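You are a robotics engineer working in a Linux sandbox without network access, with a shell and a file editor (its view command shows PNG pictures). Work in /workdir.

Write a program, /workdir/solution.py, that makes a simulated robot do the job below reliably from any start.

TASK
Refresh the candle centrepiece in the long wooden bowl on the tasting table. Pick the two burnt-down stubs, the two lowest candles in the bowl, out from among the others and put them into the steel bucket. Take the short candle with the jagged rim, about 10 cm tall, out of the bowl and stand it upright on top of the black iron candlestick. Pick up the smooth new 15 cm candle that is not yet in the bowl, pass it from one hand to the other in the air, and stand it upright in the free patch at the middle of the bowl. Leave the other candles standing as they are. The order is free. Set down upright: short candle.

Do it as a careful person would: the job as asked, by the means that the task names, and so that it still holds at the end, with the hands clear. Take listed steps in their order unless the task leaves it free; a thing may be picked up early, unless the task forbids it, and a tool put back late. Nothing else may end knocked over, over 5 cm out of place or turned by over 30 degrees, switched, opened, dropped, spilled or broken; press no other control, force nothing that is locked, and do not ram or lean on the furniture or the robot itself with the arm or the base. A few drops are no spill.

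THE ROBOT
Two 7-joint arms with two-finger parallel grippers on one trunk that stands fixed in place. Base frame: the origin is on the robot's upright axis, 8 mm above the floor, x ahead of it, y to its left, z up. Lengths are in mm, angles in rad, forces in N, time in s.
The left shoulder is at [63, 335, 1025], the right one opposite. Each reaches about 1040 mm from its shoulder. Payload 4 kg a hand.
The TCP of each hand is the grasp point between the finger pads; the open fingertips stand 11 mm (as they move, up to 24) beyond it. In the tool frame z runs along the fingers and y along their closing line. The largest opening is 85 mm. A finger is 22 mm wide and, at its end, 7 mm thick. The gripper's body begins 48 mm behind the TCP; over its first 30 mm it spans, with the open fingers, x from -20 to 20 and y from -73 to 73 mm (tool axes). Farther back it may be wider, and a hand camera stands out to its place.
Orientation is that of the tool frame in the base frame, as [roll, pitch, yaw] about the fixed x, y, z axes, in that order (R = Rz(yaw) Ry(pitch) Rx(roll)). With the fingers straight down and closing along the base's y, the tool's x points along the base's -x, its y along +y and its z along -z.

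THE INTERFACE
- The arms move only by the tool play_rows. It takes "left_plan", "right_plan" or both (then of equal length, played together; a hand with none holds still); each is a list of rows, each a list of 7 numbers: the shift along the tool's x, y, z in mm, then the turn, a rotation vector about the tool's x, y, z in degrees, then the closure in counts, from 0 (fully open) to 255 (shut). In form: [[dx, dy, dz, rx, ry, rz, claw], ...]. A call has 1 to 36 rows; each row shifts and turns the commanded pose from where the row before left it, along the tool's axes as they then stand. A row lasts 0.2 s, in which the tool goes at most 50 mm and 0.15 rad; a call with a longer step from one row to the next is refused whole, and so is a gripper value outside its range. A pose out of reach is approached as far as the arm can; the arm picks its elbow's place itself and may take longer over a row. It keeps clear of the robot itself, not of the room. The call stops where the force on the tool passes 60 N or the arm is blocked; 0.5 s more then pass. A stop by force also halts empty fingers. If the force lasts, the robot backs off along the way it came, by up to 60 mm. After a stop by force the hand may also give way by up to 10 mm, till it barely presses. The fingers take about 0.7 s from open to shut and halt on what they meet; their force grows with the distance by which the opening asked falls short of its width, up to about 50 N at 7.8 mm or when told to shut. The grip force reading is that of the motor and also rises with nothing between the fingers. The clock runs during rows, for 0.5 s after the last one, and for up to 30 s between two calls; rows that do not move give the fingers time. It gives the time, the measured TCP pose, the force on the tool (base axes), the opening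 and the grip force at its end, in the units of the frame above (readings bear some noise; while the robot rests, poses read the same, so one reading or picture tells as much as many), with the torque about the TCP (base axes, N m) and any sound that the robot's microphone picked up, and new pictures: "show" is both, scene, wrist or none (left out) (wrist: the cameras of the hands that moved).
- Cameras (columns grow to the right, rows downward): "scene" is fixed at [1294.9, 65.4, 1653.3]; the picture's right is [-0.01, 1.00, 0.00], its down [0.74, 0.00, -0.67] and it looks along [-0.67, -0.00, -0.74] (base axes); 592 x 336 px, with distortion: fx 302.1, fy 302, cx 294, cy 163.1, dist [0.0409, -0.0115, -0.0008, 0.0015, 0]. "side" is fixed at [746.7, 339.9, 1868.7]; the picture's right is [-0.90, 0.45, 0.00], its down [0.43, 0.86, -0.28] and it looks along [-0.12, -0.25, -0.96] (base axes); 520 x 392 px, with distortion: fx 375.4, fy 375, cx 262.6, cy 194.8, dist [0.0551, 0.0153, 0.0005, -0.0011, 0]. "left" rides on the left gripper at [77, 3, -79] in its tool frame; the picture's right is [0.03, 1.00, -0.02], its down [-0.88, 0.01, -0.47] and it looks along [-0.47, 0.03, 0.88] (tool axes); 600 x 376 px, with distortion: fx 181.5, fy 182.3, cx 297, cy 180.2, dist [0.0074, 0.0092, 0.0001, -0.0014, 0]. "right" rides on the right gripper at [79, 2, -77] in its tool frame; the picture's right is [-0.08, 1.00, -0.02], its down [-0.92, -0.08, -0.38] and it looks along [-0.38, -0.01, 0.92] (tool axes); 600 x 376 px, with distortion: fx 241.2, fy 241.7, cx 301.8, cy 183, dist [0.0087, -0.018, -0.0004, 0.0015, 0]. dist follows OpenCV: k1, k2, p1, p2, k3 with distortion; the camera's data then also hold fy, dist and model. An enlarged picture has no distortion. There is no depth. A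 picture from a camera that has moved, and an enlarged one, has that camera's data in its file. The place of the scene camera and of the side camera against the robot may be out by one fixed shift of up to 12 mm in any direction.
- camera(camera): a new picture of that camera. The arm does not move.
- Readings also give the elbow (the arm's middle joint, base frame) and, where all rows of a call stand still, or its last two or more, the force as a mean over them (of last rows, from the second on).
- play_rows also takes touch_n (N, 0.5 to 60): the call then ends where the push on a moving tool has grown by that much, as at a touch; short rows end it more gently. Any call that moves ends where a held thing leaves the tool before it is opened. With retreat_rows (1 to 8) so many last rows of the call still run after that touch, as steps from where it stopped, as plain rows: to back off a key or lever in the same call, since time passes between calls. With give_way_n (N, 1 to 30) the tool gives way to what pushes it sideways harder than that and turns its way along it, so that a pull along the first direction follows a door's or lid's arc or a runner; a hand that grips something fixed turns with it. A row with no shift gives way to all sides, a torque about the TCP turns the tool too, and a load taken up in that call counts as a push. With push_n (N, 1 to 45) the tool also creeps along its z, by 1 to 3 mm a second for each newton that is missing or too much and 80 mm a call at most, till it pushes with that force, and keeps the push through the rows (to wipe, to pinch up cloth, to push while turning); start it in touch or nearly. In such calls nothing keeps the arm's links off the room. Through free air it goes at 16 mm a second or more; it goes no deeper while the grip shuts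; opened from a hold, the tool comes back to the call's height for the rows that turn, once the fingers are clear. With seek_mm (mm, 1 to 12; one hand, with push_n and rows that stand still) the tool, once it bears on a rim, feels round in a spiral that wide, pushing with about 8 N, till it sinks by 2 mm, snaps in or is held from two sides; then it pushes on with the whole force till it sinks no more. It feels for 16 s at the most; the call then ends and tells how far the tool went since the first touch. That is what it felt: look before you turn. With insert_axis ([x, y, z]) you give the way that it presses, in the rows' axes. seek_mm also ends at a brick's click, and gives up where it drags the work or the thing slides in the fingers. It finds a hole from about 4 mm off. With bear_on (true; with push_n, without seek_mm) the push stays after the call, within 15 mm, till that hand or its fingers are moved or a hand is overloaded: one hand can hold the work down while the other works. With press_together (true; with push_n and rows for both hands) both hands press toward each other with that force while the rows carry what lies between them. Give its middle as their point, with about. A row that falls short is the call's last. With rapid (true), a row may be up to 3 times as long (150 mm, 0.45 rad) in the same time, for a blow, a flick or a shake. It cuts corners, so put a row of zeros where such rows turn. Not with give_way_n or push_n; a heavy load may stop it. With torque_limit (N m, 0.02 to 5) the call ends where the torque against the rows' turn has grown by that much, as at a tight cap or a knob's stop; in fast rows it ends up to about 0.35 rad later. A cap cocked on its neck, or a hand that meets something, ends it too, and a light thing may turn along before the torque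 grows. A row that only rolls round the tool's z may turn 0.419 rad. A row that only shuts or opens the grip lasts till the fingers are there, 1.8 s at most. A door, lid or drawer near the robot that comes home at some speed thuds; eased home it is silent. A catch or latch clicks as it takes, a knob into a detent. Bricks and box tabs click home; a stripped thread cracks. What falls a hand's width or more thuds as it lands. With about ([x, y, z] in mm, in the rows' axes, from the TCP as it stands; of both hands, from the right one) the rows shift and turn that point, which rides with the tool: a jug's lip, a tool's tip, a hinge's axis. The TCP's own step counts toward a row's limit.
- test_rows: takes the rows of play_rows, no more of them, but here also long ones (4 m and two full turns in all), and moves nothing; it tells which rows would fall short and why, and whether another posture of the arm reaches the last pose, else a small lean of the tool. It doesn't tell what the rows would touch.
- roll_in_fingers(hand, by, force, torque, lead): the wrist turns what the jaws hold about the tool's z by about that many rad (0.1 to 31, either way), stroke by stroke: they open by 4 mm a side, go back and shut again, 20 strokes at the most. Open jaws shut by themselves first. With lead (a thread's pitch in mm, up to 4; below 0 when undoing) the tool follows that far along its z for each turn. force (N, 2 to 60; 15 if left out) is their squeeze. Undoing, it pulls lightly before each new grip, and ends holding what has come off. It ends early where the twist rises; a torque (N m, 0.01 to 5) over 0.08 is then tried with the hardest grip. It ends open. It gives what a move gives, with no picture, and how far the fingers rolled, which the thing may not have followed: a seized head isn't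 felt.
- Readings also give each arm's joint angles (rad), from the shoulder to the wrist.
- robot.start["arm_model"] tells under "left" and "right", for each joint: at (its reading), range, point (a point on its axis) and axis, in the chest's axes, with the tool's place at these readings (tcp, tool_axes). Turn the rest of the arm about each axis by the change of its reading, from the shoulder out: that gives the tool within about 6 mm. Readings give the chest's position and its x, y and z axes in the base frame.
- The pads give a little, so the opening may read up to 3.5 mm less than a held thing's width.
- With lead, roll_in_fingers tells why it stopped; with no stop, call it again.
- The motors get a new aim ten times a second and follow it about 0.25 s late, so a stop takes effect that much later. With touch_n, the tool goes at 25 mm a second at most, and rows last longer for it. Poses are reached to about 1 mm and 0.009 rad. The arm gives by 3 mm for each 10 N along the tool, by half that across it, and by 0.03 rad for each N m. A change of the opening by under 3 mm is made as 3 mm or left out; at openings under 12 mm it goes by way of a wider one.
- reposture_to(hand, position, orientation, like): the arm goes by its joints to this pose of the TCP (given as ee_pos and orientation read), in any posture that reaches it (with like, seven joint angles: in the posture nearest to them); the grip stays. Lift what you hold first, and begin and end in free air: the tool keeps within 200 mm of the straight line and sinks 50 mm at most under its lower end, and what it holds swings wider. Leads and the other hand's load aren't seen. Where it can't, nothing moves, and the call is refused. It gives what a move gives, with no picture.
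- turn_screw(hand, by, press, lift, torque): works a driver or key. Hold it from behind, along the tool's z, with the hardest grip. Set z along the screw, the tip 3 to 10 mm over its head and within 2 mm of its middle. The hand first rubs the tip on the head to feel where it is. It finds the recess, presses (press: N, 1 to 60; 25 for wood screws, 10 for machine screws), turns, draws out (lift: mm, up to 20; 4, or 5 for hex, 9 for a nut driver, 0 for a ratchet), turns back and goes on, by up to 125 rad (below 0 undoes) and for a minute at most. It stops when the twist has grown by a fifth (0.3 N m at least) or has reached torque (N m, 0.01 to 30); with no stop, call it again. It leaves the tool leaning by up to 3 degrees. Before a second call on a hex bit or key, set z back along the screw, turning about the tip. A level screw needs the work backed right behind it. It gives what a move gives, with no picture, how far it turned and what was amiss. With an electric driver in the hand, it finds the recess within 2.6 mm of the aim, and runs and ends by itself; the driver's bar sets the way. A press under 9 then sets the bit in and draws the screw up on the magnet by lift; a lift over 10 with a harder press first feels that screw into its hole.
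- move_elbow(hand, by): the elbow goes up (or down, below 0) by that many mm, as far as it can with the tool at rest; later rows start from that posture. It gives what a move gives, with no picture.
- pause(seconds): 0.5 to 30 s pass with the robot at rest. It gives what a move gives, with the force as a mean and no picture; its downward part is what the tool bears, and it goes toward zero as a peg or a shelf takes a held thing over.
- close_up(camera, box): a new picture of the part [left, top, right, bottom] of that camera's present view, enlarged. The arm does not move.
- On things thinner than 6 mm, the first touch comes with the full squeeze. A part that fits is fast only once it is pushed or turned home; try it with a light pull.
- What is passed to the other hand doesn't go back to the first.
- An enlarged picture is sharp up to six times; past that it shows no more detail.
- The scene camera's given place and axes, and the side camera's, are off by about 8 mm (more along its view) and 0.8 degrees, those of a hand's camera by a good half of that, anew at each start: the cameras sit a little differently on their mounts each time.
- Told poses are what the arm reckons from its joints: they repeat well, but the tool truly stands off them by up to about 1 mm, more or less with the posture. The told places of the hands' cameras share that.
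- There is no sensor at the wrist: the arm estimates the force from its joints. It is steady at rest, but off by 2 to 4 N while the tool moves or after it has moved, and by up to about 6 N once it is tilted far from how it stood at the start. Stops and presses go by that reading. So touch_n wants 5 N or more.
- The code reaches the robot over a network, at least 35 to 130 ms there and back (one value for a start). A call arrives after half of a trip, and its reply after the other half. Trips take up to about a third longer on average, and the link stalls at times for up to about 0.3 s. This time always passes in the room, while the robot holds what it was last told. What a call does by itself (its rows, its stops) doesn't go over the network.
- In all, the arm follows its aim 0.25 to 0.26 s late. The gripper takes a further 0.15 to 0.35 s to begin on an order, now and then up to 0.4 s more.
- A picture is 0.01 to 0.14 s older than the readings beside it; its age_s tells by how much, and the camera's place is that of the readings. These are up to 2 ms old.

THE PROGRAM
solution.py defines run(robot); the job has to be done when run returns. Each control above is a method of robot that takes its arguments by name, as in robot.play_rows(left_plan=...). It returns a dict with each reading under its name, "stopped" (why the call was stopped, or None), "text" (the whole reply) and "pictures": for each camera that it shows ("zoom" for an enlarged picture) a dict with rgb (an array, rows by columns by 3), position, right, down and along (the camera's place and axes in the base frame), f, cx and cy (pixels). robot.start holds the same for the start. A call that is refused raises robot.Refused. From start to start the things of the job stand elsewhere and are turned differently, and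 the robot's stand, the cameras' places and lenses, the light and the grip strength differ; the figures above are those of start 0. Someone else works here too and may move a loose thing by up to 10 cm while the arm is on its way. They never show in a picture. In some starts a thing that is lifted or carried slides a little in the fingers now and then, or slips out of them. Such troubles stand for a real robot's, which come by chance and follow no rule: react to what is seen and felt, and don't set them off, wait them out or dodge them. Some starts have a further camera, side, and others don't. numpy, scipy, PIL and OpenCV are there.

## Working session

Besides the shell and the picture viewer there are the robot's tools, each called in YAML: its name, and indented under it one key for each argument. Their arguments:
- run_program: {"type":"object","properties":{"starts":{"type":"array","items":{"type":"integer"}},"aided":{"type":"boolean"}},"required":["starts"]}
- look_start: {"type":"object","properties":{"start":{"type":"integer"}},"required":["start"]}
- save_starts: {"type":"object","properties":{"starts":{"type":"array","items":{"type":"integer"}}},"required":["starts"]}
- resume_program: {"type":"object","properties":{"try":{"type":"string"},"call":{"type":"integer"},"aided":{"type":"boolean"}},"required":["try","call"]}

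Start 0 reads:
t: 0.0
left_ee_pos: [323.6, 192.0, 1228.8]
left_orientation: [-3.141, 0.0, -3.141]
left_contact_force: [0.0, 0.0, 0.0]
left_wrist_torque: [0.0, 0.0, 0.0]
left_opening: 85.3
left_finger_force: 0.1
left_joint angles: [0.548, -0.009, 0.07, 1.281, 0.0, 1.869, 2.663]
left_elbow: [60.1, 336.2, 1446.0]
right_ee_pos: [367.9, -78.6, 1191.7]
right_orientation: [3.142, 0.0, -3.142]
right_contact_force: [0.0, 0.0, 0.0]
right_wrist_torque: [0.0, 0.0, 0.0]
right_opening: 85.3
right_finger_force: 0.1
right_joint angles: [0.644, 0.216, -0.052, 1.145, 0.01, 1.78, 2.449]
right_elbow: [135.2, -280.0, 1435.8]
chest position: [-0.1, 0.0, 1024.8]
chest axes: [[1.0, 0.0, 0.0], [0.0, 1.0, 0.0], [0.0, 0.0, 1.0]]
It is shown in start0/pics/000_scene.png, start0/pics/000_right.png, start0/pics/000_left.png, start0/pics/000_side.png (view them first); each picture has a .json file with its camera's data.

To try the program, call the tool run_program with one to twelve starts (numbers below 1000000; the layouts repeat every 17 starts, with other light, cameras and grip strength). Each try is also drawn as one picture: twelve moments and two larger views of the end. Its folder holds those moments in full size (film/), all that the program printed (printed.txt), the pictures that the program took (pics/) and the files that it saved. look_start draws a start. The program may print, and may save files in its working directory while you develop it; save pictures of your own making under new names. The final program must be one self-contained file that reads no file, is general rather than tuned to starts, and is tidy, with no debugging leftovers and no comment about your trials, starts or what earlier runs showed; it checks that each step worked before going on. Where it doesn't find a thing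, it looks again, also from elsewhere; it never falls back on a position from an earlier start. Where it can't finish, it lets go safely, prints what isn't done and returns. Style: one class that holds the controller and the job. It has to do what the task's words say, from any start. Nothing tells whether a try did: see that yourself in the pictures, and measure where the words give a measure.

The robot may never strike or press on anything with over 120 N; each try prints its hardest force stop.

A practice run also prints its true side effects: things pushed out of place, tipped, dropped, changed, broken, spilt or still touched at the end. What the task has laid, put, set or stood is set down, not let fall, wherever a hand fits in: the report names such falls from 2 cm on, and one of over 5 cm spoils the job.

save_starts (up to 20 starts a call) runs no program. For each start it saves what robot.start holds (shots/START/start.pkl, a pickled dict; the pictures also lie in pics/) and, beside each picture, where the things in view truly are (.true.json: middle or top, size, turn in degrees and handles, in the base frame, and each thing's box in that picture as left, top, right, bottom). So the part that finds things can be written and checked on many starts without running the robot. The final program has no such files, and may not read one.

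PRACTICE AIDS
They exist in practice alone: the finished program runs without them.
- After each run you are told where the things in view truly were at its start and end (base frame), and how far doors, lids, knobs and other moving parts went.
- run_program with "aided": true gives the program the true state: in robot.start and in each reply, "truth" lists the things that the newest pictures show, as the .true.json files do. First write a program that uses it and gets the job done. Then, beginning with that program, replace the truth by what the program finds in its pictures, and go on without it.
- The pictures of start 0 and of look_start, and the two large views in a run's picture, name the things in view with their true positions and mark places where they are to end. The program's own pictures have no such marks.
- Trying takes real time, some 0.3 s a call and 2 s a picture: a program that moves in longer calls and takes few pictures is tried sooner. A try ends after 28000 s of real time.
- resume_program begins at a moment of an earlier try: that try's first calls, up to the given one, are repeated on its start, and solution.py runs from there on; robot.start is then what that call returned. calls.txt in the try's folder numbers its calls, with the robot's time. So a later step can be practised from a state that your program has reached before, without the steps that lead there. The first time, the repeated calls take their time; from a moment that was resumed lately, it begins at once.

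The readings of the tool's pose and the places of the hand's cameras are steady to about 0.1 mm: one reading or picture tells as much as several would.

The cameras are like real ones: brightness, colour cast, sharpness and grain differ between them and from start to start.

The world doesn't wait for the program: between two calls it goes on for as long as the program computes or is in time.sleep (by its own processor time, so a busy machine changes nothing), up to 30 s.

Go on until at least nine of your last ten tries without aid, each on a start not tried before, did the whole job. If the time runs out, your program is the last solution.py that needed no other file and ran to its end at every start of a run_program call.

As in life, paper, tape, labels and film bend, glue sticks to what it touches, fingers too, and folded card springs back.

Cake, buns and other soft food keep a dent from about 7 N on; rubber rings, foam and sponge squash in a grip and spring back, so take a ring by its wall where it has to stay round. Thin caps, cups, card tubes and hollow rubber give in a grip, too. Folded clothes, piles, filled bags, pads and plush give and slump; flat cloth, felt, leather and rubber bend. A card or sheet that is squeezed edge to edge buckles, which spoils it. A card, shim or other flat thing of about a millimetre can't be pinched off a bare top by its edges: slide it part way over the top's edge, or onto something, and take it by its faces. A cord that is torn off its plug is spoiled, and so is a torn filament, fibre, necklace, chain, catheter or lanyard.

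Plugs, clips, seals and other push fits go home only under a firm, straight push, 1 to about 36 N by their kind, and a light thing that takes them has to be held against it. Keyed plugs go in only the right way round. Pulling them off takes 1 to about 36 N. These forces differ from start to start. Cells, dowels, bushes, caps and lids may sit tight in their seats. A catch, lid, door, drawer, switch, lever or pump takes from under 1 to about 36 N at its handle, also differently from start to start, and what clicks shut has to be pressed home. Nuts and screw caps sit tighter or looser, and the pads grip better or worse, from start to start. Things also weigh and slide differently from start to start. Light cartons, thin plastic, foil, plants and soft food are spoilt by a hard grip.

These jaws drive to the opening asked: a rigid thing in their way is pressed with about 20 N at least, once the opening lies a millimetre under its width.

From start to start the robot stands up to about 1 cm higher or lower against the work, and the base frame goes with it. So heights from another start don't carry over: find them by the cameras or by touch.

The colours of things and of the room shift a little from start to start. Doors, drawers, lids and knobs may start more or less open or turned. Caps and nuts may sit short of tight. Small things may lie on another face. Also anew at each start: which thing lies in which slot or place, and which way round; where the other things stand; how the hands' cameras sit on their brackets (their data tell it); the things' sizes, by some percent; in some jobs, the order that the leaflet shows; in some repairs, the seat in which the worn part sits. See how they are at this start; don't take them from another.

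```bash
cd /workdir; ls -laR . | head -50; cat start0/pics/*.json; nproc; free -g; python3 -c "import cv2, scipy, numpy; print(cv2.__version__, scipy.__version__, numpy.__version__)"; pip list 2>/dev/null
```

```text
.:
total 16
drwxr-xr-x  4 agent agent 4096 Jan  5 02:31 .
drwxr-xr-x 22 root  root  4096 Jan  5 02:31 ..
drwxr-xr-x  2 agent agent 4096 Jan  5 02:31 pics
drwxr-xr-x  3 agent agent 4096 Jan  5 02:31 start0

./pics:
total 8
drwxr-xr-x 2 agent agent 4096 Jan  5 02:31 .
drwxr-xr-x 4 agent agent 4096 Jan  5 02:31 ..

./start0:
total 12
drwxr-xr-x 3 agent agent 4096 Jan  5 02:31 .
drwxr-xr-x 4 agent agent 4096 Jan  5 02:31 ..
drwxr-xr-x 2 agent agent 4096 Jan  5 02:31 pics

./start0/pics:
total 1280
drwxr-xr-x 2 agent agent   4096 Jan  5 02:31 .
drwxr-xr-x 3 agent agent   4096 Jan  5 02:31 ..
-rw-r--r-- 1 agent agent    274 Jan  1  1970 000_left.json
-rw-r--r-- 1 agent agent 344542 Jan  1  1970 000_left.png
-rw-r--r-- 1 agent agent    275 Jan  1  1970 000_right.json
-rw-r--r-- 1 agent agent 300036 Jan  1  1970 000_right.png
-rw-r--r-- 1 agent agent    272 Jan  1  1970 000_scene.json
-rw-r--r-- 1 agent agent 291565 Jan  1  1970 000_scene.png
-rw-r--r-- 1 agent agent    273 Jan  1  1970 000_side.json
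-rw-r--r-- 1 agent agent 336157 Jan  1  1970 000_side.png
{"position": [246.5, 194.8, 1307.5], "right": [-0.0258, 0.9994, 0.0258], "down": [0.8836, 0.0107, 0.4681], "along": [0.4675, 0.0349, -0.8833], "f": 181.5, "cx": 297.0, "cy": 180.2, "fy": 182.3, "dist": [0.0074, 0.0092, 0.0001, -0.0014, 0], "model": "radial", "age_s": 0.046}{"position": [289.5, -76.9, 1268.6], "right": [0.0817, 0.9964, 0.0214], "down": [0.9213, -0.0838, 0.3798], "along": [0.3802, -0.0113, -0.9249], "f": 241.2, "cx": 301.8, "cy": 183.0, "fy": 241.7, "dist": [0.0087, -0.018, -0.0004, 0.0015, 0], "model": "radial", "age_s": 0.036}{"position": [1294.9, 65.4, 1653.3], "right": [-0.0055, 1.0, 0.0], "down": [0.7413, 0.0041, -0.6711], "along": [-0.6711, -0.0037, -0.7414], "f": 302.1, "cx": 294.0, "cy": 163.1, "fy": 302.0, "dist": [0.0409, -0.0115, -0.0008, 0.0015, 0], "model": "radial", "age_s": 0.085}{"position": [746.7, 339.9, 1868.7], "right": [-0.8954, 0.4452, 0.0], "down": [0.4273, 0.8594, -0.2808], "along": [-0.125, -0.2514, -0.9598], "f": 375.4, "cx": 262.6, "cy": 194.8, "fy": 375.0, "dist": [0.0551, 0.0153, 0.0005, -0.0011, 0], "model": "radial", "age_s": 0.088}2
               total        used        free      shared  buff/cache   available
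Mem:               3           0           3           0           0           3
Swap:              0           0           0
4.12.0 1.16.1 2.3.5
```

View /workdir/start0/pics/000_scene.png

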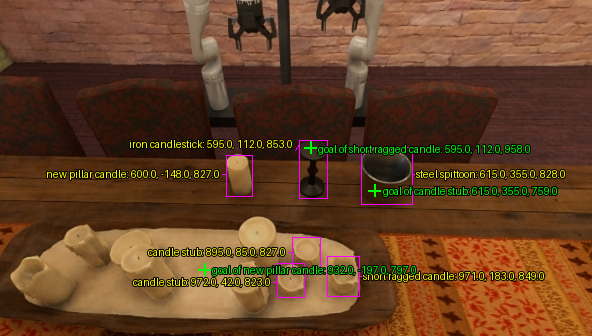

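View /workdir/start0/pics/000_side.png

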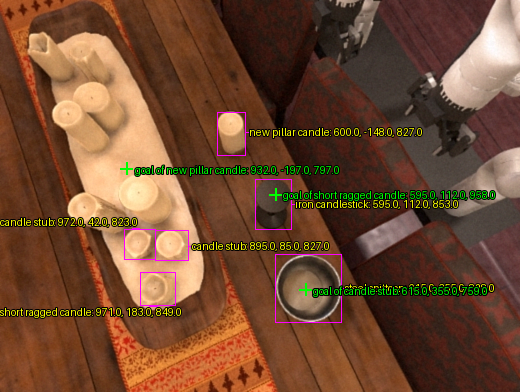

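View /workdir/start0/pics/000_left.png

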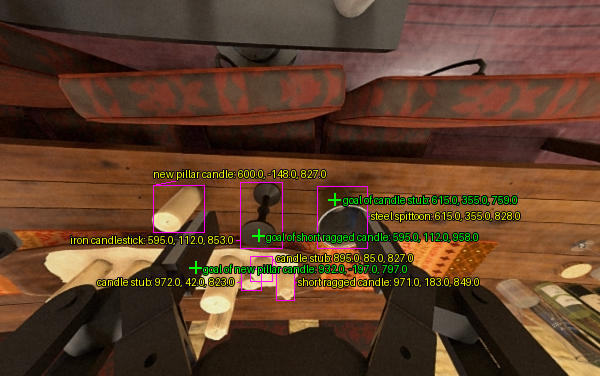

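View /workdir/start0/pics/000_right.png

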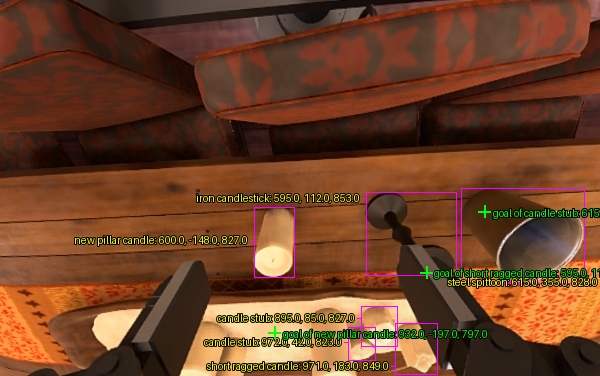

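save_starts:
  starts: [0,1,2,3,4,5,6,7,8,9,10,11,12,13,14,15,16]

```text
shots/0: start.pkl, pics/000_scene.true.json, pics/000_right.true.json, pics/000_left.true.json, pics/000_side.true.json
shots/1: start.pkl, pics/000_scene.true.json, pics/000_right.true.json, pics/000_left.true.json, pics/000_side.true.json
shots/2: start.pkl, pics/000_scene.true.json, pics/000_right.true.json, pics/000_left.true.json, pics/000_side.true.json
shots/3: start.pkl, pics/000_scene.true.json, pics/000_right.true.json, pics/000_left.true.json, pics/000_side.true.json
shots/4: start.pkl, pics/000_scene.true.json, pics/000_right.true.json, pics/000_left.true.json, pics/000_side.true.json
shots/5: start.pkl, pics/000_scene.true.json, pics/000_right.true.json, pics/000_left.true.json, pics/000_side.true.json
shots/6: start.pkl, pics/000_scene.true.json, pics/000_right.true.json, pics/000_left.true.json, pics/000_side.true.json
shots/7: start.pkl, pics/000_scene.true.json, pics/000_right.true.json, pics/000_left.true.json, pics/000_side.true.json
shots/8: start.pkl, pics/000_scene.true.json, pics/000_right.true.json, pics/000_left.true.json, pics/000_side.true.json
shots/9: start.pkl, pics/000_scene.true.json, pics/000_right.true.json, pics/000_left.true.json, pics/000_side.true.json
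shots/10: start.pkl, pics/000_scene.true.json, pics/000_right.true.json, pics/000_left.true.json, pics/000_side.true.json
shots/11: start.pkl, pics/000_scene.true.json, pics/000_right.true.json, pics/000_left.true.json, pics/000_side.true.json
shots/12: start.pkl, pics/000_scene.true.json, pics/000_right.true.json, pics/000_left.true.json, pics/000_side.true.json
shots/13: start.pkl, pics/000_scene.true.json, pics/000_right.true.json, pics/000_left.true.json, pics/000_side.true.json
shots/14: start.pkl, pics/000_scene.true.json, pics/000_right.true.json, pics/000_left.true.json, pics/000_side.true.json
shots/15: start.pkl, pics/000_scene.true.json, pics/000_right.true.json, pics/000_left.true.json, pics/000_side.true.json
shots/16: start.pkl, pics/000_scene.true.json, pics/000_right.true.json, pics/000_left.true.json, pics/000_side.true.json
```

```bash
cd /workdir; ls -R shots | head -40; cat shots/0/pics/*scene*.true.json
```

```text
shots:
0
1
10
11
12
13
14
15
16
2
3
4
5
6
7
8
9

shots/0:
pics
start.pkl

shots/0/pics:
000_left.json
000_left.png
000_left.true.json
000_right.json
000_right.png
000_right.true.json
000_scene.json
000_scene.png
000_scene.true.json
000_side.json
000_side.png
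000_side.true.json

shots/1:
pics
start.pkl
{"time_s": 0.0, "things": [{"name": "candle stub", "centre": [895.0, 85.0, 827.0], "size": [74.0, 75.0, 60.0], "yaw": 178.0, "tilt": 0, "foot_top_z": [797.0, 857.0], "box": [292, 237, 320, 269]}, {"name": "steel spittoon", "centre": [615.0, 355.0, 828.0], "size": [160.0, 156.0, 152.0], "yaw": 163.0, "tilt": 0, "foot_top_z": [752.0, 904.0], "box": [361, 147, 412, 204]}, {"name": "candle stub", "centre": [972.0, 42.0, 823.0], "size": [76.0, 77.0, 52.0], "yaw": 167.0, "tilt": 0, "foot_top_z": [797.0, 849.0], "box": [277, 263, 304, 297]}, {"name": "short ragged candle", "centre": [971.0, 183.0, 849.0], "size": [79.0, 74.0, 104.0], "yaw": 51.0, "tilt": 0, "foot_top_z": [797.0, 901.0], "box": [327, 256, 359, 296]}, {"name": "iron candlestick", "centre": [595.0, 112.0, 853.0], "size": [99.0, 99.0, 203.0], "yaw": 174.0, "tilt": 0, "foot_top_z": [752.0, 955.0], "box": [299, 140, 327, 198]}, {"name": "new pillar candle", "centre": [600.0, -148.0, 827.0], "size": [74.0, 74.0, 150.0], "yaw": 171.0, "tilt": 0, "foot_top_z": [752.0, 902.0], "box": [226, 155, 252, 196]}, {"name": "dough bowl's middle", "top": [932.0, -197.0, 797.0], "size": [170.0, 150.0], "yaw": 178.0}]}
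```

```bash
cd /workdir; cat > dump.py <<'E'
import json,pickle,sys,glob
for s in map(int,sys.argv[1:]):
    st=pickle.load(open(f'shots/{s}/start.pkl','rb'))
    print('---',s,st['left_ee_pos'],st['right_ee_pos'],st['chest position'],[ (k,v['position']) for k,v in st['pictures'].items() if k in('scene','side')])
    th={}
    for f in glob.glob(f'shots/{s}/pics/*.true.json'):
        for t in json.load(open(f))['things']:
            th[(t['name'],tuple(t.get('centre',t.get('top'))))]=t
    for k,t in sorted(th.items()):
        print('  ',k,t['size'],t['yaw'],t.get('tilt'),t.get('foot_top_z'))
E
python3 dump.py $(seq 0 16); python3 -c "
import pickle
st=pickle.load(open('shots/0/start.pkl','rb'))
for k,v in st.items():
    if k!='pictures': print(k,v)
print({k:{a:b for a,b in v.items() if a!='rgb'} for k,v in st['pictures'].items()})
"
```

```text
--- 0 [323.6, 192.0, 1228.8] [367.9, -78.6, 1191.7] [-0.1, 0.0, 1024.8] [('scene', array([1294.9,   65.4, 1653.3])), ('side', array([ 746.7,  339.9, 1868.7]))]
   ('candle stub', (895.0, 85.0, 827.0)) [74.0, 75.0, 60.0] 178.0 0 [797.0, 857.0]
   ('candle stub', (972.0, 42.0, 823.0)) [76.0, 77.0, 52.0] 167.0 0 [797.0, 849.0]
   ("dough bowl's middle", (932.0, -197.0, 797.0)) [170.0, 150.0] 178.0 None None
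   ('iron candlestick', (595.0, 112.0, 853.0)) [99.0, 99.0, 203.0] 174.0 0 [752.0, 955.0]
   ('new pillar candle', (600.0, -148.0, 827.0)) [74.0, 74.0, 150.0] 171.0 0 [752.0, 902.0]
   ('short ragged candle', (971.0, 183.0, 849.0)) [79.0, 74.0, 104.0] 51.0 0 [797.0, 901.0]
   ('steel spittoon', (615.0, 355.0, 828.0)) [160.0, 156.0, 152.0] 163.0 0 [752.0, 904.0]
--- 1 [417.1, 193.4, 1162.1] [355.7, -120.5, 1201.8] [0.1, 0.0, 1024.8] [('scene', array([ 775.4,  922.9, 1866.1])), ('side', array([ 661.7,   38.1, 1932.3]))]
   ('candle stub', (907.0, -14.0, 844.0)) [74.0, 75.0, 60.0] 178.0 0 [814.0, 874.0]
   ('candle stub', (1007.0, -63.0, 840.0)) [76.0, 77.0, 52.0] -141.0 0 [814.0, 866.0]
   ("dough bowl's middle", (971.0, -308.0, 813.0)) [170.0, 150.0] -179.0 None None
   ('iron candlestick', (614.0, -16.0, 870.0)) [99.0, 99.0, 203.0] 179.0 0 [768.0, 971.0]
   ('new pillar candle', (628.0, -276.0, 843.0)) [74.0, 74.0, 150.0] -179.0 0 [768.0, 918.0]
   ('short ragged candle', (946.0, 78.0, 866.0)) [79.0, 74.0, 104.0] 71.0 1 [813.0, 919.0]
   ('steel spittoon', (623.0, 274.0, 845.0)) [160.0, 156.0, 152.0] -165.0 0 [768.0, 921.0]
--- 2 [309.8, 214.2, 1226.2] [358.6, -112.8, 1150.9] [-0.2, 0.1, 1025.1] [('scene', array([ 231.5,  727.7, 1500.3])), ('side', array([ 895.7,  358. , 1854.1]))]
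   ('candle stub', (900.0, 175.0, 833.0)) [74.0, 75.0, 60.0] 135.0 0 [803.0, 863.0]
   ('candle stub', (987.0, 112.0, 829.0)) [76.0, 77.0, 52.0] 120.0 0 [803.0, 855.0]
   ("dough bowl's middle", (978.0, -127.0, 803.0)) [170.0, 150.0] -174.0 None None
   ('iron candlestick', (608.0, 148.0, 859.0)) [99.0, 99.0, 203.0] -171.0 0 [758.0, 961.0]
   ('new pillar candle', (629.0, -109.0, 833.0)) [74.0, 74.0, 150.0] -155.0 0 [758.0, 908.0]
   ('short ragged candle', (940.0, 260.0, 855.0)) [79.0, 74.0, 104.0] 134.0 0 [803.0, 907.0]
   ('steel spittoon', (591.0, 385.0, 834.0)) [160.0, 156.0, 152.0] -177.0 0 [758.0, 910.0]
--- 3 [334.3, 170.9, 1218.1] [331.4, -178.8, 1216.1] [-0.0, -0.0, 1024.7] [('scene', array([ 736.6,  512.7, 1741.2])), ('side', array([ 873.5, -161.6, 1885.3]))]
   ('candle stub', (918.0, 2.0, 829.0)) [74.0, 75.0, 60.0] -163.0 0 [799.0, 859.0]
   ('candle stub', (1013.0, -60.0, 825.0)) [76.0, 77.0, 52.0] 165.0 0 [799.0, 851.0]
   ("dough bowl's middle", (968.0, -298.0, 799.0)) [170.0, 150.0] -178.0 None None
   ('iron candlestick', (611.0, -2.0, 856.0)) [99.0, 99.0, 203.0] 171.0 0 [754.0, 957.0]
   ('new pillar candle', (645.0, -264.0, 829.0)) [74.0, 74.0, 150.0] -177.0 0 [754.0, 904.0]
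   ('short ragged candle', (968.0, 90.0, 852.0)) [79.0, 74.0, 104.0] 95.0 0 [799.0, 904.0]
   ('steel spittoon', (600.0, 250.0, 830.0)) [160.0, 156.0, 152.0] -164.0 0 [754.0, 907.0]
--- 4 [346.9, 143.9, 1158.9] [360.8, -107.0, 1158.4] [0.0, -0.1, 1024.8] [('scene', array([1044.3,  392.5, 1743.8])), ('side', array([ 619.4,   12.3, 1908.9]))]
   ('candle stub', (887.0, 19.0, 841.0)) [74.0, 75.0, 60.0] 151.0 0 [811.0, 871.0]
   ('candle stub', (982.0, -57.0, 837.0)) [76.0, 77.0, 52.0] 133.0 0 [811.0, 863.0]
   ("dough bowl's middle", (924.0, -285.0, 811.0)) [170.0, 150.0] 178.0 None None
   ('iron candlestick', (591.0, 38.0, 867.0)) [99.0, 99.0, 203.0] 168.0 0 [766.0, 969.0]
   ('new pillar candle', (592.0, -230.0, 841.0)) [74.0, 74.0, 150.0] 161.0 0 [766.0, 916.0]
   ('short ragged candle', (939.0, 91.0, 863.0)) [79.0, 74.0, 104.0] 117.0 0 [811.0, 915.0]
   ('steel spittoon', (636.0, 283.0, 842.0)) [160.0, 156.0, 152.0] 160.0 0 [766.0, 918.0]
--- 5 [312.8, 210.2, 1215.6] [363.6, -94.7, 1184.5] [-0.0, -0.0, 1024.7] [('scene', array([ 932.,  822., 1510.])), ('side', array([ 376.3,  249.2, 1860.4]))]
   ('candle stub', (909.0, 120.0, 834.0)) [74.0, 75.0, 60.0] 164.0 0 [804.0, 864.0]
   ('candle stub', (1007.0, 55.0, 830.0)) [76.0, 77.0, 52.0] 175.0 0 [804.0, 856.0]
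   ("dough bowl's middle", (950.0, -190.0, 803.0)) [170.0, 150.0] 179.0 None None
   ('iron candlestick', (617.0, 113.0, 860.0)) [99.0, 99.0, 203.0] 180.0 0 [758.0, 961.0]
   ('new pillar candle', (614.0, -140.0, 833.0)) [74.0, 74.0, 150.0] 174.0 0 [758.0, 908.0]
   ('short ragged candle', (973.0, 191.0, 856.0)) [79.0, 74.0, 104.0] 144.0 0 [804.0, 908.0]
   ('steel spittoon', (615.0, 384.0, 835.0)) [160.0, 156.0, 152.0] 171.0 0 [758.0, 911.0]
--- 6 [352.7, 130.4, 1155.6] [415.2, -197.4, 1155.2] [0.0, 0.0, 1024.9] [('scene', array([ 636.4, -646.4, 1732. ])), ('side', array([ 774. ,  -44. , 1929.9]))]
   ('candle stub', (874.0, -74.0, 838.0)) [74.0, 75.0, 60.0] 97.0 0 [808.0, 868.0]
   ('candle stub', (976.0, -134.0, 834.0)) [76.0, 77.0, 52.0] -169.0 0 [808.0, 860.0]
   ("dough bowl's middle", (898.0, -374.0, 808.0)) [170.0, 150.0] 175.0 None None
   ('iron candlestick', (578.0, -43.0, 864.0)) [99.0, 99.0, 203.0] -174.0 0 [763.0, 966.0]
   ('new pillar candle', (558.0, -297.0, 838.0)) [74.0, 74.0, 150.0] 161.0 0 [763.0, 913.0]
   ('short ragged candle', (936.0, 13.0, 861.0)) [79.0, 74.0, 104.0] 175.0 1 [808.0, 914.0]
   ('steel spittoon', (596.0, 210.0, 839.0)) [160.0, 156.0, 152.0] 175.0 0 [763.0, 915.0]
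--- 7 [416.7, 194.7, 1162.5] [350.6, -136.7, 1162.7] [-0.1, 0.0, 1024.6] [('scene', array([1010.1, -368. , 1748.5])), ('side', array([ 779.2,  159.8, 1909.4]))]
   ('candle stub', (884.0, 51.0, 845.0)) [74.0, 75.0, 60.0] -163.0 0 [815.0, 875.0]
   ('candle stub', (990.0, 17.0, 841.0)) [76.0, 77.0, 52.0] 132.0 0 [815.0, 867.0]
   ("dough bowl's middle", (930.0, -236.0, 814.0)) [170.0, 150.0] 180.0 None None
   ('iron candlestick', (587.0, 76.0, 871.0)) [99.0, 99.0, 203.0] -161.0 0 [769.0, 972.0]
   ('new pillar candle', (599.0, -192.0, 844.0)) [74.0, 74.0, 150.0] 166.0 0 [769.0, 919.0]
   ('short ragged candle', (928.0, 144.0, 867.0)) [79.0, 74.0, 104.0] 152.0 0 [815.0, 919.0]
   ('steel spittoon', (602.0, 316.0, 846.0)) [160.0, 156.0, 152.0] 163.0 0 [769.0, 922.0]
--- 8 [355.1, 292.4, 1218.1] [373.8, -41.5, 1174.5] [-0.1, -0.4, 1025.0] [('scene', array([ 947.2, -247.3, 1730. ])), ('side', array([ 749.7,  595.4, 1908.3]))]
   ('candle stub', (893.0, 334.0, 833.0)) [74.0, 75.0, 60.0] -159.0 0 [803.0, 863.0]
   ('candle stub', (1004.0, 282.0, 829.0)) [76.0, 77.0, 52.0] -124.0 0 [803.0, 855.0]
   ("dough bowl's middle", (966.0, 46.0, 803.0)) [170.0, 150.0] -176.0 None None
   ('iron candlestick', (604.0, 326.0, 860.0)) [99.0, 99.0, 203.0] -172.0 0 [758.0, 961.0]
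   ('new pillar candle', (617.0, 67.0, 833.0)) [74.0, 74.0, 150.0] 164.0 0 [758.0, 908.0]
   ('short ragged candle', (937.0, 427.0, 855.0)) [79.0, 74.0, 104.0] 138.0 0 [803.0, 907.0]
   ('steel spittoon', (588.0, 568.0, 834.0)) [160.0, 156.0, 152.0] 176.0 0 [758.0, 910.0]
--- 9 [459.7, -11.7, 1154.0] [354.0, -293.4, 1173.7] [-0.1, 0.0, 1024.9] [('scene', array([ 891.2,  255.4, 1768.8])), ('side', array([ 766.4, -496.3, 1926.9]))]
   ('candle stub', (912.0, -302.0, 836.0)) [74.0, 75.0, 60.0] 108.0 0 [806.0, 866.0]
   ('candle stub', (1002.0, -351.0, 832.0)) [76.0, 77.0, 52.0] -140.0 0 [806.0, 858.0]
   ("dough bowl's middle", (926.0, -596.0, 806.0)) [170.0, 150.0] 175.0 None None
   ('iron candlestick', (631.0, -268.0, 862.0)) [99.0, 99.0, 203.0] -179.0 0 [761.0, 964.0]
   ('new pillar candle', (589.0, -525.0, 836.0)) [74.0, 74.0, 150.0] 172.0 0 [761.0, 911.0]
   ('short ragged candle', (965.0, -219.0, 858.0)) [79.0, 74.0, 104.0] 144.0 0 [806.0, 910.0]
   ('steel spittoon', (650.0, 11.0, 837.0)) [160.0, 156.0, 152.0] -169.0 0 [761.0, 913.0]
--- 10 [366.5, 86.2, 1153.5] [384.9, -251.6, 1180.2] [-0.1, 0.0, 1024.8] [('scene', array([ 820.2,  542.1, 1673.4])), ('side', array([ 618.3,  -43. , 1936. ]))]
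   ('candle stub', (888.0, -111.0, 835.0)) [74.0, 75.0, 60.0] -156.0 0 [805.0, 865.0]
   ('candle stub', (978.0, -183.0, 831.0)) [76.0, 77.0, 52.0] 69.0 0 [805.0, 857.0]
   ("dough bowl's middle", (914.0, -414.0, 805.0)) [170.0, 150.0] 175.0 None None
   ('iron candlestick', (591.0, -83.0, 861.0)) [99.0, 99.0, 203.0] -173.0 0 [760.0, 963.0]
   ('new pillar candle', (574.0, -331.0, 835.0)) [74.0, 74.0, 150.0] 169.0 0 [760.0, 910.0]
   ('short ragged candle', (957.0, -34.0, 857.0)) [79.0, 74.0, 104.0] 146.0 0 [805.0, 909.0]
   ('steel spittoon', (627.0, 206.0, 836.0)) [160.0, 156.0, 152.0] -178.0 0 [760.0, 912.0]
--- 11 [290.2, 239.0, 1248.4] [367.7, -81.1, 1148.2] [-0.0, -0.1, 1024.7] [('scene', array([ 771.7,  831.9, 1584.5])), ('side', array([ 667.2,   28.2, 1913.7]))]
   ('candle stub', (880.0, 168.0, 830.0)) [74.0, 75.0, 60.0] -162.0 0 [800.0, 860.0]
   ('candle stub', (976.0, 122.0, 826.0)) [76.0, 77.0, 52.0] -168.0 0 [800.0, 852.0]
   ("dough bowl's middle", (938.0, -133.0, 800.0)) [170.0, 150.0] -178.0 None None
   ('iron candlestick', (591.0, 167.0, 857.0)) [99.0, 99.0, 203.0] -165.0 0 [755.0, 958.0]
   ('new pillar candle', (590.0, -88.0, 830.0)) [74.0, 74.0, 150.0] -169.0 0 [755.0, 905.0]
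   ('short ragged candle', (926.0, 249.0, 852.0)) [79.0, 74.0, 104.0] 80.0 0 [800.0, 904.0]
   ('steel spittoon', (595.0, 413.0, 831.0)) [160.0, 156.0, 152.0] -170.0 0 [755.0, 907.0]
--- 12 [362.8, 97.4, 1190.8] [327.5, -186.5, 1190.5] [-0.1, -0.2, 1024.7] [('scene', array([1237.5,  227. , 1658.5])), ('side', array([ 838.5, -164. , 1906. ]))]
   ('candle stub', (895.0, -119.0, 830.0)) [74.0, 75.0, 60.0] -159.0 0 [800.0, 860.0]
   ('candle stub', (990.0, -196.0, 826.0)) [76.0, 77.0, 52.0] 156.0 0 [800.0, 852.0]
   ("dough bowl's middle", (920.0, -424.0, 799.0)) [170.0, 150.0] 175.0 None None
   ('iron candlestick', (604.0, -87.0, 856.0)) [99.0, 99.0, 203.0] 177.0 0 [754.0, 957.0]
   ('new pillar candle', (596.0, -339.0, 829.0)) [74.0, 74.0, 150.0] -175.0 0 [754.0, 904.0]
   ('short ragged candle', (950.0, -39.0, 852.0)) [79.0, 74.0, 104.0] 170.0 0 [800.0, 904.0]
   ('steel spittoon', (640.0, 191.0, 831.0)) [160.0, 156.0, 152.0] -171.0 0 [754.0, 907.0]
--- 13 [324.3, 190.6, 1205.5] [359.7, -109.9, 1172.9] [-0.0, 0.0, 1024.8] [('scene', array([1330.4,  -38.3, 1602.8])), ('side', array([ 625.9,  229.8, 1902.9]))]
   ('candle stub', (881.0, 119.0, 833.0)) [74.0, 75.0, 60.0] 95.0 0 [803.0, 863.0]
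   ('candle stub', (976.0, 60.0, 829.0)) [76.0, 77.0, 52.0] 137.0 0 [803.0, 855.0]
   ("dough bowl's middle", (929.0, -171.0, 803.0)) [170.0, 150.0] -179.0 None None
   ('iron candlestick', (596.0, 134.0, 859.0)) [99.0, 99.0, 203.0] -167.0 0 [758.0, 961.0]
   ('new pillar candle', (585.0, -130.0, 833.0)) [74.0, 74.0, 150.0] -176.0 0 [758.0, 908.0]
   ('short ragged candle', (925.0, 207.0, 855.0)) [79.0, 74.0, 104.0] -163.0 0 [803.0, 907.0]
   ('steel spittoon', (603.0, 395.0, 834.0)) [160.0, 156.0, 152.0] 162.0 0 [758.0, 910.0]
--- 14 [367.4, 276.7, 1173.6] [372.8, -44.0, 1147.3] [0.0, -0.1, 1024.8] [('scene', array([1349.1,  -14.9, 1559.3])), ('side', array([ 606.9,  105.9, 1912.7]))]
   ('candle stub', (858.0, 170.0, 830.0)) [74.0, 75.0, 60.0] -130.0 0 [800.0, 860.0]
   ('candle stub', (953.0, 130.0, 826.0)) [76.0, 77.0, 52.0] -171.0 0 [800.0, 852.0]
   ("dough bowl's middle", (932.0, -115.0, 799.0)) [170.0, 150.0] -176.0 None None
   ('iron candlestick', (574.0, 172.0, 856.0)) [99.0, 99.0, 203.0] 176.0 0 [754.0, 957.0]
   ('new pillar candle', (606.0, -89.0, 829.0)) [74.0, 74.0, 150.0] -169.0 0 [754.0, 904.0]
   ('short ragged candle', (936.0, 272.0, 853.0)) [79.0, 74.0, 104.0] 3.0 2 [799.0, 906.0]
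   ('steel spittoon', (545.0, 450.0, 831.0)) [160.0, 156.0, 152.0] -163.0 0 [754.0, 907.0]
--- 15 [361.0, 102.4, 1185.8] [389.1, -245.3, 1158.6] [0.1, 0.0, 1024.7] [('scene', array([ 945.5, -581.6, 1723.4])), ('side', array([ 628.1, -103.8, 1939.9]))]
   ('candle stub', (891.0, -76.0, 841.0)) [74.0, 75.0, 60.0] 142.0 0 [811.0, 871.0]
   ('candle stub', (978.0, -121.0, 837.0)) [76.0, 77.0, 52.0] -100.0 0 [811.0, 863.0]
   ("dough bowl's middle", (910.0, -362.0, 811.0)) [170.0, 150.0] 176.0 None None
   ('iron candlestick', (592.0, -34.0, 867.0)) [99.0, 99.0, 203.0] 172.0 0 [766.0, 969.0]
   ('new pillar candle', (567.0, -297.0, 841.0)) [74.0, 74.0, 150.0] -169.0 0 [766.0, 916.0]
   ('short ragged candle', (948.0, 16.0, 863.0)) [79.0, 74.0, 104.0] -172.0 0 [811.0, 915.0]
   ('steel spittoon', (589.0, 231.0, 842.0)) [160.0, 156.0, 152.0] -179.0 0 [766.0, 918.0]
--- 16 [371.7, 58.2, 1154.2] [373.5, -268.8, 1154.9] [0.0, -0.1, 1024.9] [('scene', array([1190. , -386.4, 1760.1])), ('side', array([ 568.6, -267.8, 1915. ]))]
   ('candle stub', (924.0, -175.0, 837.0)) [74.0, 75.0, 60.0] -162.0 0 [807.0, 867.0]
   ('candle stub', (1003.0, -228.0, 833.0)) [76.0, 77.0, 52.0] -111.0 0 [807.0, 859.0]
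   ("dough bowl's middle", (944.0, -473.0, 807.0)) [170.0, 150.0] 177.0 None None
   ('iron candlestick', (614.0, -150.0, 863.0)) [99.0, 99.0, 203.0] -178.0 0 [762.0, 965.0]
   ('new pillar candle', (604.0, -409.0, 837.0)) [74.0, 74.0, 150.0] -177.0 0 [762.0, 912.0]
   ('short ragged candle', (982.0, -88.0, 859.0)) [79.0, 74.0, 104.0] 123.0 0 [807.0, 911.0]
   ('steel spittoon', (659.0, 112.0, 838.0)) [160.0, 156.0, 152.0] -179.0 0 [762.0, 914.0]
stopped None
text t: 0.0
left_ee_pos: [323.6, 192.0, 1228.8]
left_orientation: [-3.141, 0.0, -3.141]
left_contact_force: [0.0, 0.0, 0.0]
left_wrist_torque: [0.0, 0.0, 0.0]
left_opening: 85.3
left_finger_force: 0.1
left_joint angles: [0.548, -0.009, 0.07, 1.281, 0.0, 1.869, 2.663]
left_elbow: [60.1, 336.2, 1446.0]
right_ee_pos: [367.9, -78.6, 1191.7]
right_orientation: [3.142, 0.0, -3.142]
right_contact_force: [0.0, 0.0, 0.0]
right_wrist_torque: [0.0, 0.0, 0.0]
right_opening: 85.3
right_finger_force: 0.1
right_joint angles: [0.644, 0.216, -0.052, 1.145, 0.01, 1.78, 2.449]
right_elbow: [135.2, -280.0, 1435.8]
chest position: [-0.1, 0.0, 1024.8]
chest axes: [[1.0, 0.0, 0.0], [0.0, 1.0, 0.0], [0.0, 0.0, 1.0]]
t 0.0
left_ee_pos [323.6, 192.0, 1228.8]
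left_orientation [-3.141, 0.0, -3.141]
left_contact_force [0.0, 0.0, 0.0]
left_wrist_torque [0.0, 0.0, 0.0]
left_opening 85.3
left_finger_force 0.1
left_joint angles [0.548, -0.009, 0.07, 1.281, 0.0, 1.869, 2.663]
left_elbow [60.1, 336.2, 1446.0]
right_ee_pos [367.9, -78.6, 1191.7]
right_orientation [3.142, 0.0, -3.142]
right_contact_force [0.0, 0.0, 0.0]
right_wrist_torque [0.0, 0.0, 0.0]
right_opening 85.3
right_finger_force 0.1
right_joint angles [0.644, 0.216, -0.052, 1.145, 0.01, 1.78, 2.449]
right_elbow [135.2, -280.0, 1435.8]
chest position [-0.1, 0.0, 1024.8]
chest axes [[1.0, 0.0, 0.0], [0.0, 1.0, 0.0], [0.0, 0.0, 1.0]]
arm_model {'left': {'at': [0.54821, -0.00925, 0.06929, 1.2802, 0.0007, 1.86977, 2.66267], 'range': [[-3.05433, 3.05433], [-2.19911, 2.19911], [-3.05433, 3.05433], [0.03491, 2.53073], [-3.05433, 3.05433], [-2.04204, 2.04204], [-3.05433, 3.05433]], 'point': [[60.0, 330.0, -128.4], [62.8, 334.6, 0.0], [64.5, 341.1, 210.4], [59.8, 336.4, 420.7], [233.7, 239.0, 482.3], [323.4, 192.3, 513.6], [323.5, 192.1, 346.1]], 'axis': [[0.0, 0.0, -1.0], [0.5211, 0.8535, 0.0], [-0.008, 0.0049, 1.0], [0.4608, 0.8875, -0.0006], [0.848, -0.4401, 0.2954], [0.4606, 0.8876, 0.0], [0.0008, -0.0003, -1.0]], 'slides': [False, False, False, False, False, False, False], 'tcp': [323.6, 192.0, 204.1], 'tool_axes': [[-1.0, -0.0002, -0.0008], [-0.0002, 1.0, -0.0003], [0.0008, -0.0003, -1.0]]}, 'right': {'at': [0.64403, 0.21677, -0.05149, 1.14476, 0.011, 1.78024, 2.44957], 'range': [[-3.05433, 3.05433], [-2.19911, 2.19911], [-3.05433, 3.05433], [0.03491, 2.53073], [-3.05433, 3.05433], [-2.04204, 2.04204], [-3.05433, 3.05433]], 'point': [[60.0, -330.0, -128.4], [63.2, -334.3, 0.0], [103.2, -312.2, 205.5], [135.3, -280.2, 411.0], [288.2, -145.2, 454.4], [367.9, -78.9, 476.4], [367.8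, -78.7, 309.0]], 'axis': [[0.0, 0.0, 1.0], [-0.6005, 0.7996, 0.0], [-0.172, -0.1291, -0.9766], [-0.6399, 0.7684, 0.0111], [-0.7531, -0.6242, -0.208], [-0.6382, 0.7699, 0.0003], [0.0002, -0.0002, 1.0]], 'slides': [False, False, False, False, False, False, False], 'tcp': [367.7, -78.7, 166.9], 'tool_axes': [[-1.0, -0.0001, 0.0002], [-0.0001, 1.0, 0.0002], [-0.0002, 0.0002, -1.0]]}}
{'scene': {'position': array([1294.9,   65.4, 1653.3]), 'right': array([-0.0055,  1.    ,  0.    ]), 'down': array([ 0.7413,  0.0041, -0.6711]), 'along': array([-0.6711, -0.0037, -0.7414]), 'f': 302.1, 'cx': 294.0, 'cy': 163.1, 'fy': 302.0, 'dist': array([ 0.0409, -0.0115, -0.0008,  0.0015,  0.    ]), 'model': 'radial', 'age_s': 0.085}, 'right': {'position': array([ 289.5,  -76.9, 1268.6]), 'right': array([0.0817, 0.9964, 0.0214]), 'down': array([ 0.9213, -0.0838,  0.3798]), 'along': array([ 0.3802, -0.0113, -0.9249]), 'f': 241.2, 'cx': 301.8, 'cy': 183.0, 'fy': 241.7, 'dist': array([ 0.0087, -0.018 , -0.0004,  0.0015,  0.    ]), 'model': 'radial', 'age_s': 0.036}, 'left': {'position': array([ 246.5,  194.8, 1307.5]), 'right': array([-0.0258,  0.9994,  0.0258]), 'down': array([0.8836, 0.0107, 0.4681]), 'along': array([ 0.4675,  0.0349, -0.8833]), 'f': 181.5, 'cx': 297.0, 'cy': 180.2, 'fy': 182.3, 'dist': array([ 0.0074,  0.0092,  0.0001, -0.0014,  0.    ]), 'model': 'radial', 'age_s': 0.046}, 'side': {'position': array([ 746.7,  339.9, 1868.7]), 'right': array([-0.8954,  0.4452,  0.    ]), 'down': array([ 0.4273,  0.8594, -0.2808]), 'along': array([-0.125 , -0.2514, -0.9598]), 'f': 375.4, 'cx': 262.6, 'cy': 194.8, 'fy': 375.0, 'dist': array([ 0.0551,  0.0153,  0.0005, -0.0011,  0.    ]), 'model': 'radial', 'age_s': 0.088}}
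```

```bash
cd /workdir; cat > mont.py <<'E'
import cv2,numpy as np,sys
def mont(files,out,cols=3,scale=1):
    ims=[cv2.imread(f) if isinstance(f,str) else f for f in files]
    h=max(i.shape[0] for i in ims);w=max(i.shape[1] for i in ims)
    rows=(len(ims)+cols-1)//cols
    M=np.zeros((rows*h,cols*w,3),np.uint8)
    for k,i in enumerate(ims):
        M[k//cols*h:k//cols*h+i.shape[0],k%cols*w:k%cols*w+i.shape[1]]=i
    if scale!=1: M=cv2.resize(M,None,fx=scale,fy=scale,interpolation=cv2.INTER_CUBIC if scale>1 else cv2.INTER_AREA)
    cv2.imwrite(out,M)
if __name__=='__main__':
    mont(sys.argv[4:],sys.argv[1],int(sys.argv[2]),float(sys.argv[3]))
E
mkdir -p v; python3 mont.py v/a.png 3 1 shots/{0,1,2,3,4,5,6,7,8}/pics/000_scene.png;python3 mont.py v/b.png 3 1 shots/{9,10,11,12,13,14,15,16}/pics/000_scene.png; python3 mont.py v/c.png 3 1 shots/{0,1,2,3,4,5,6,7,8}/pics/000_side.png
```

```text
(no output)
```

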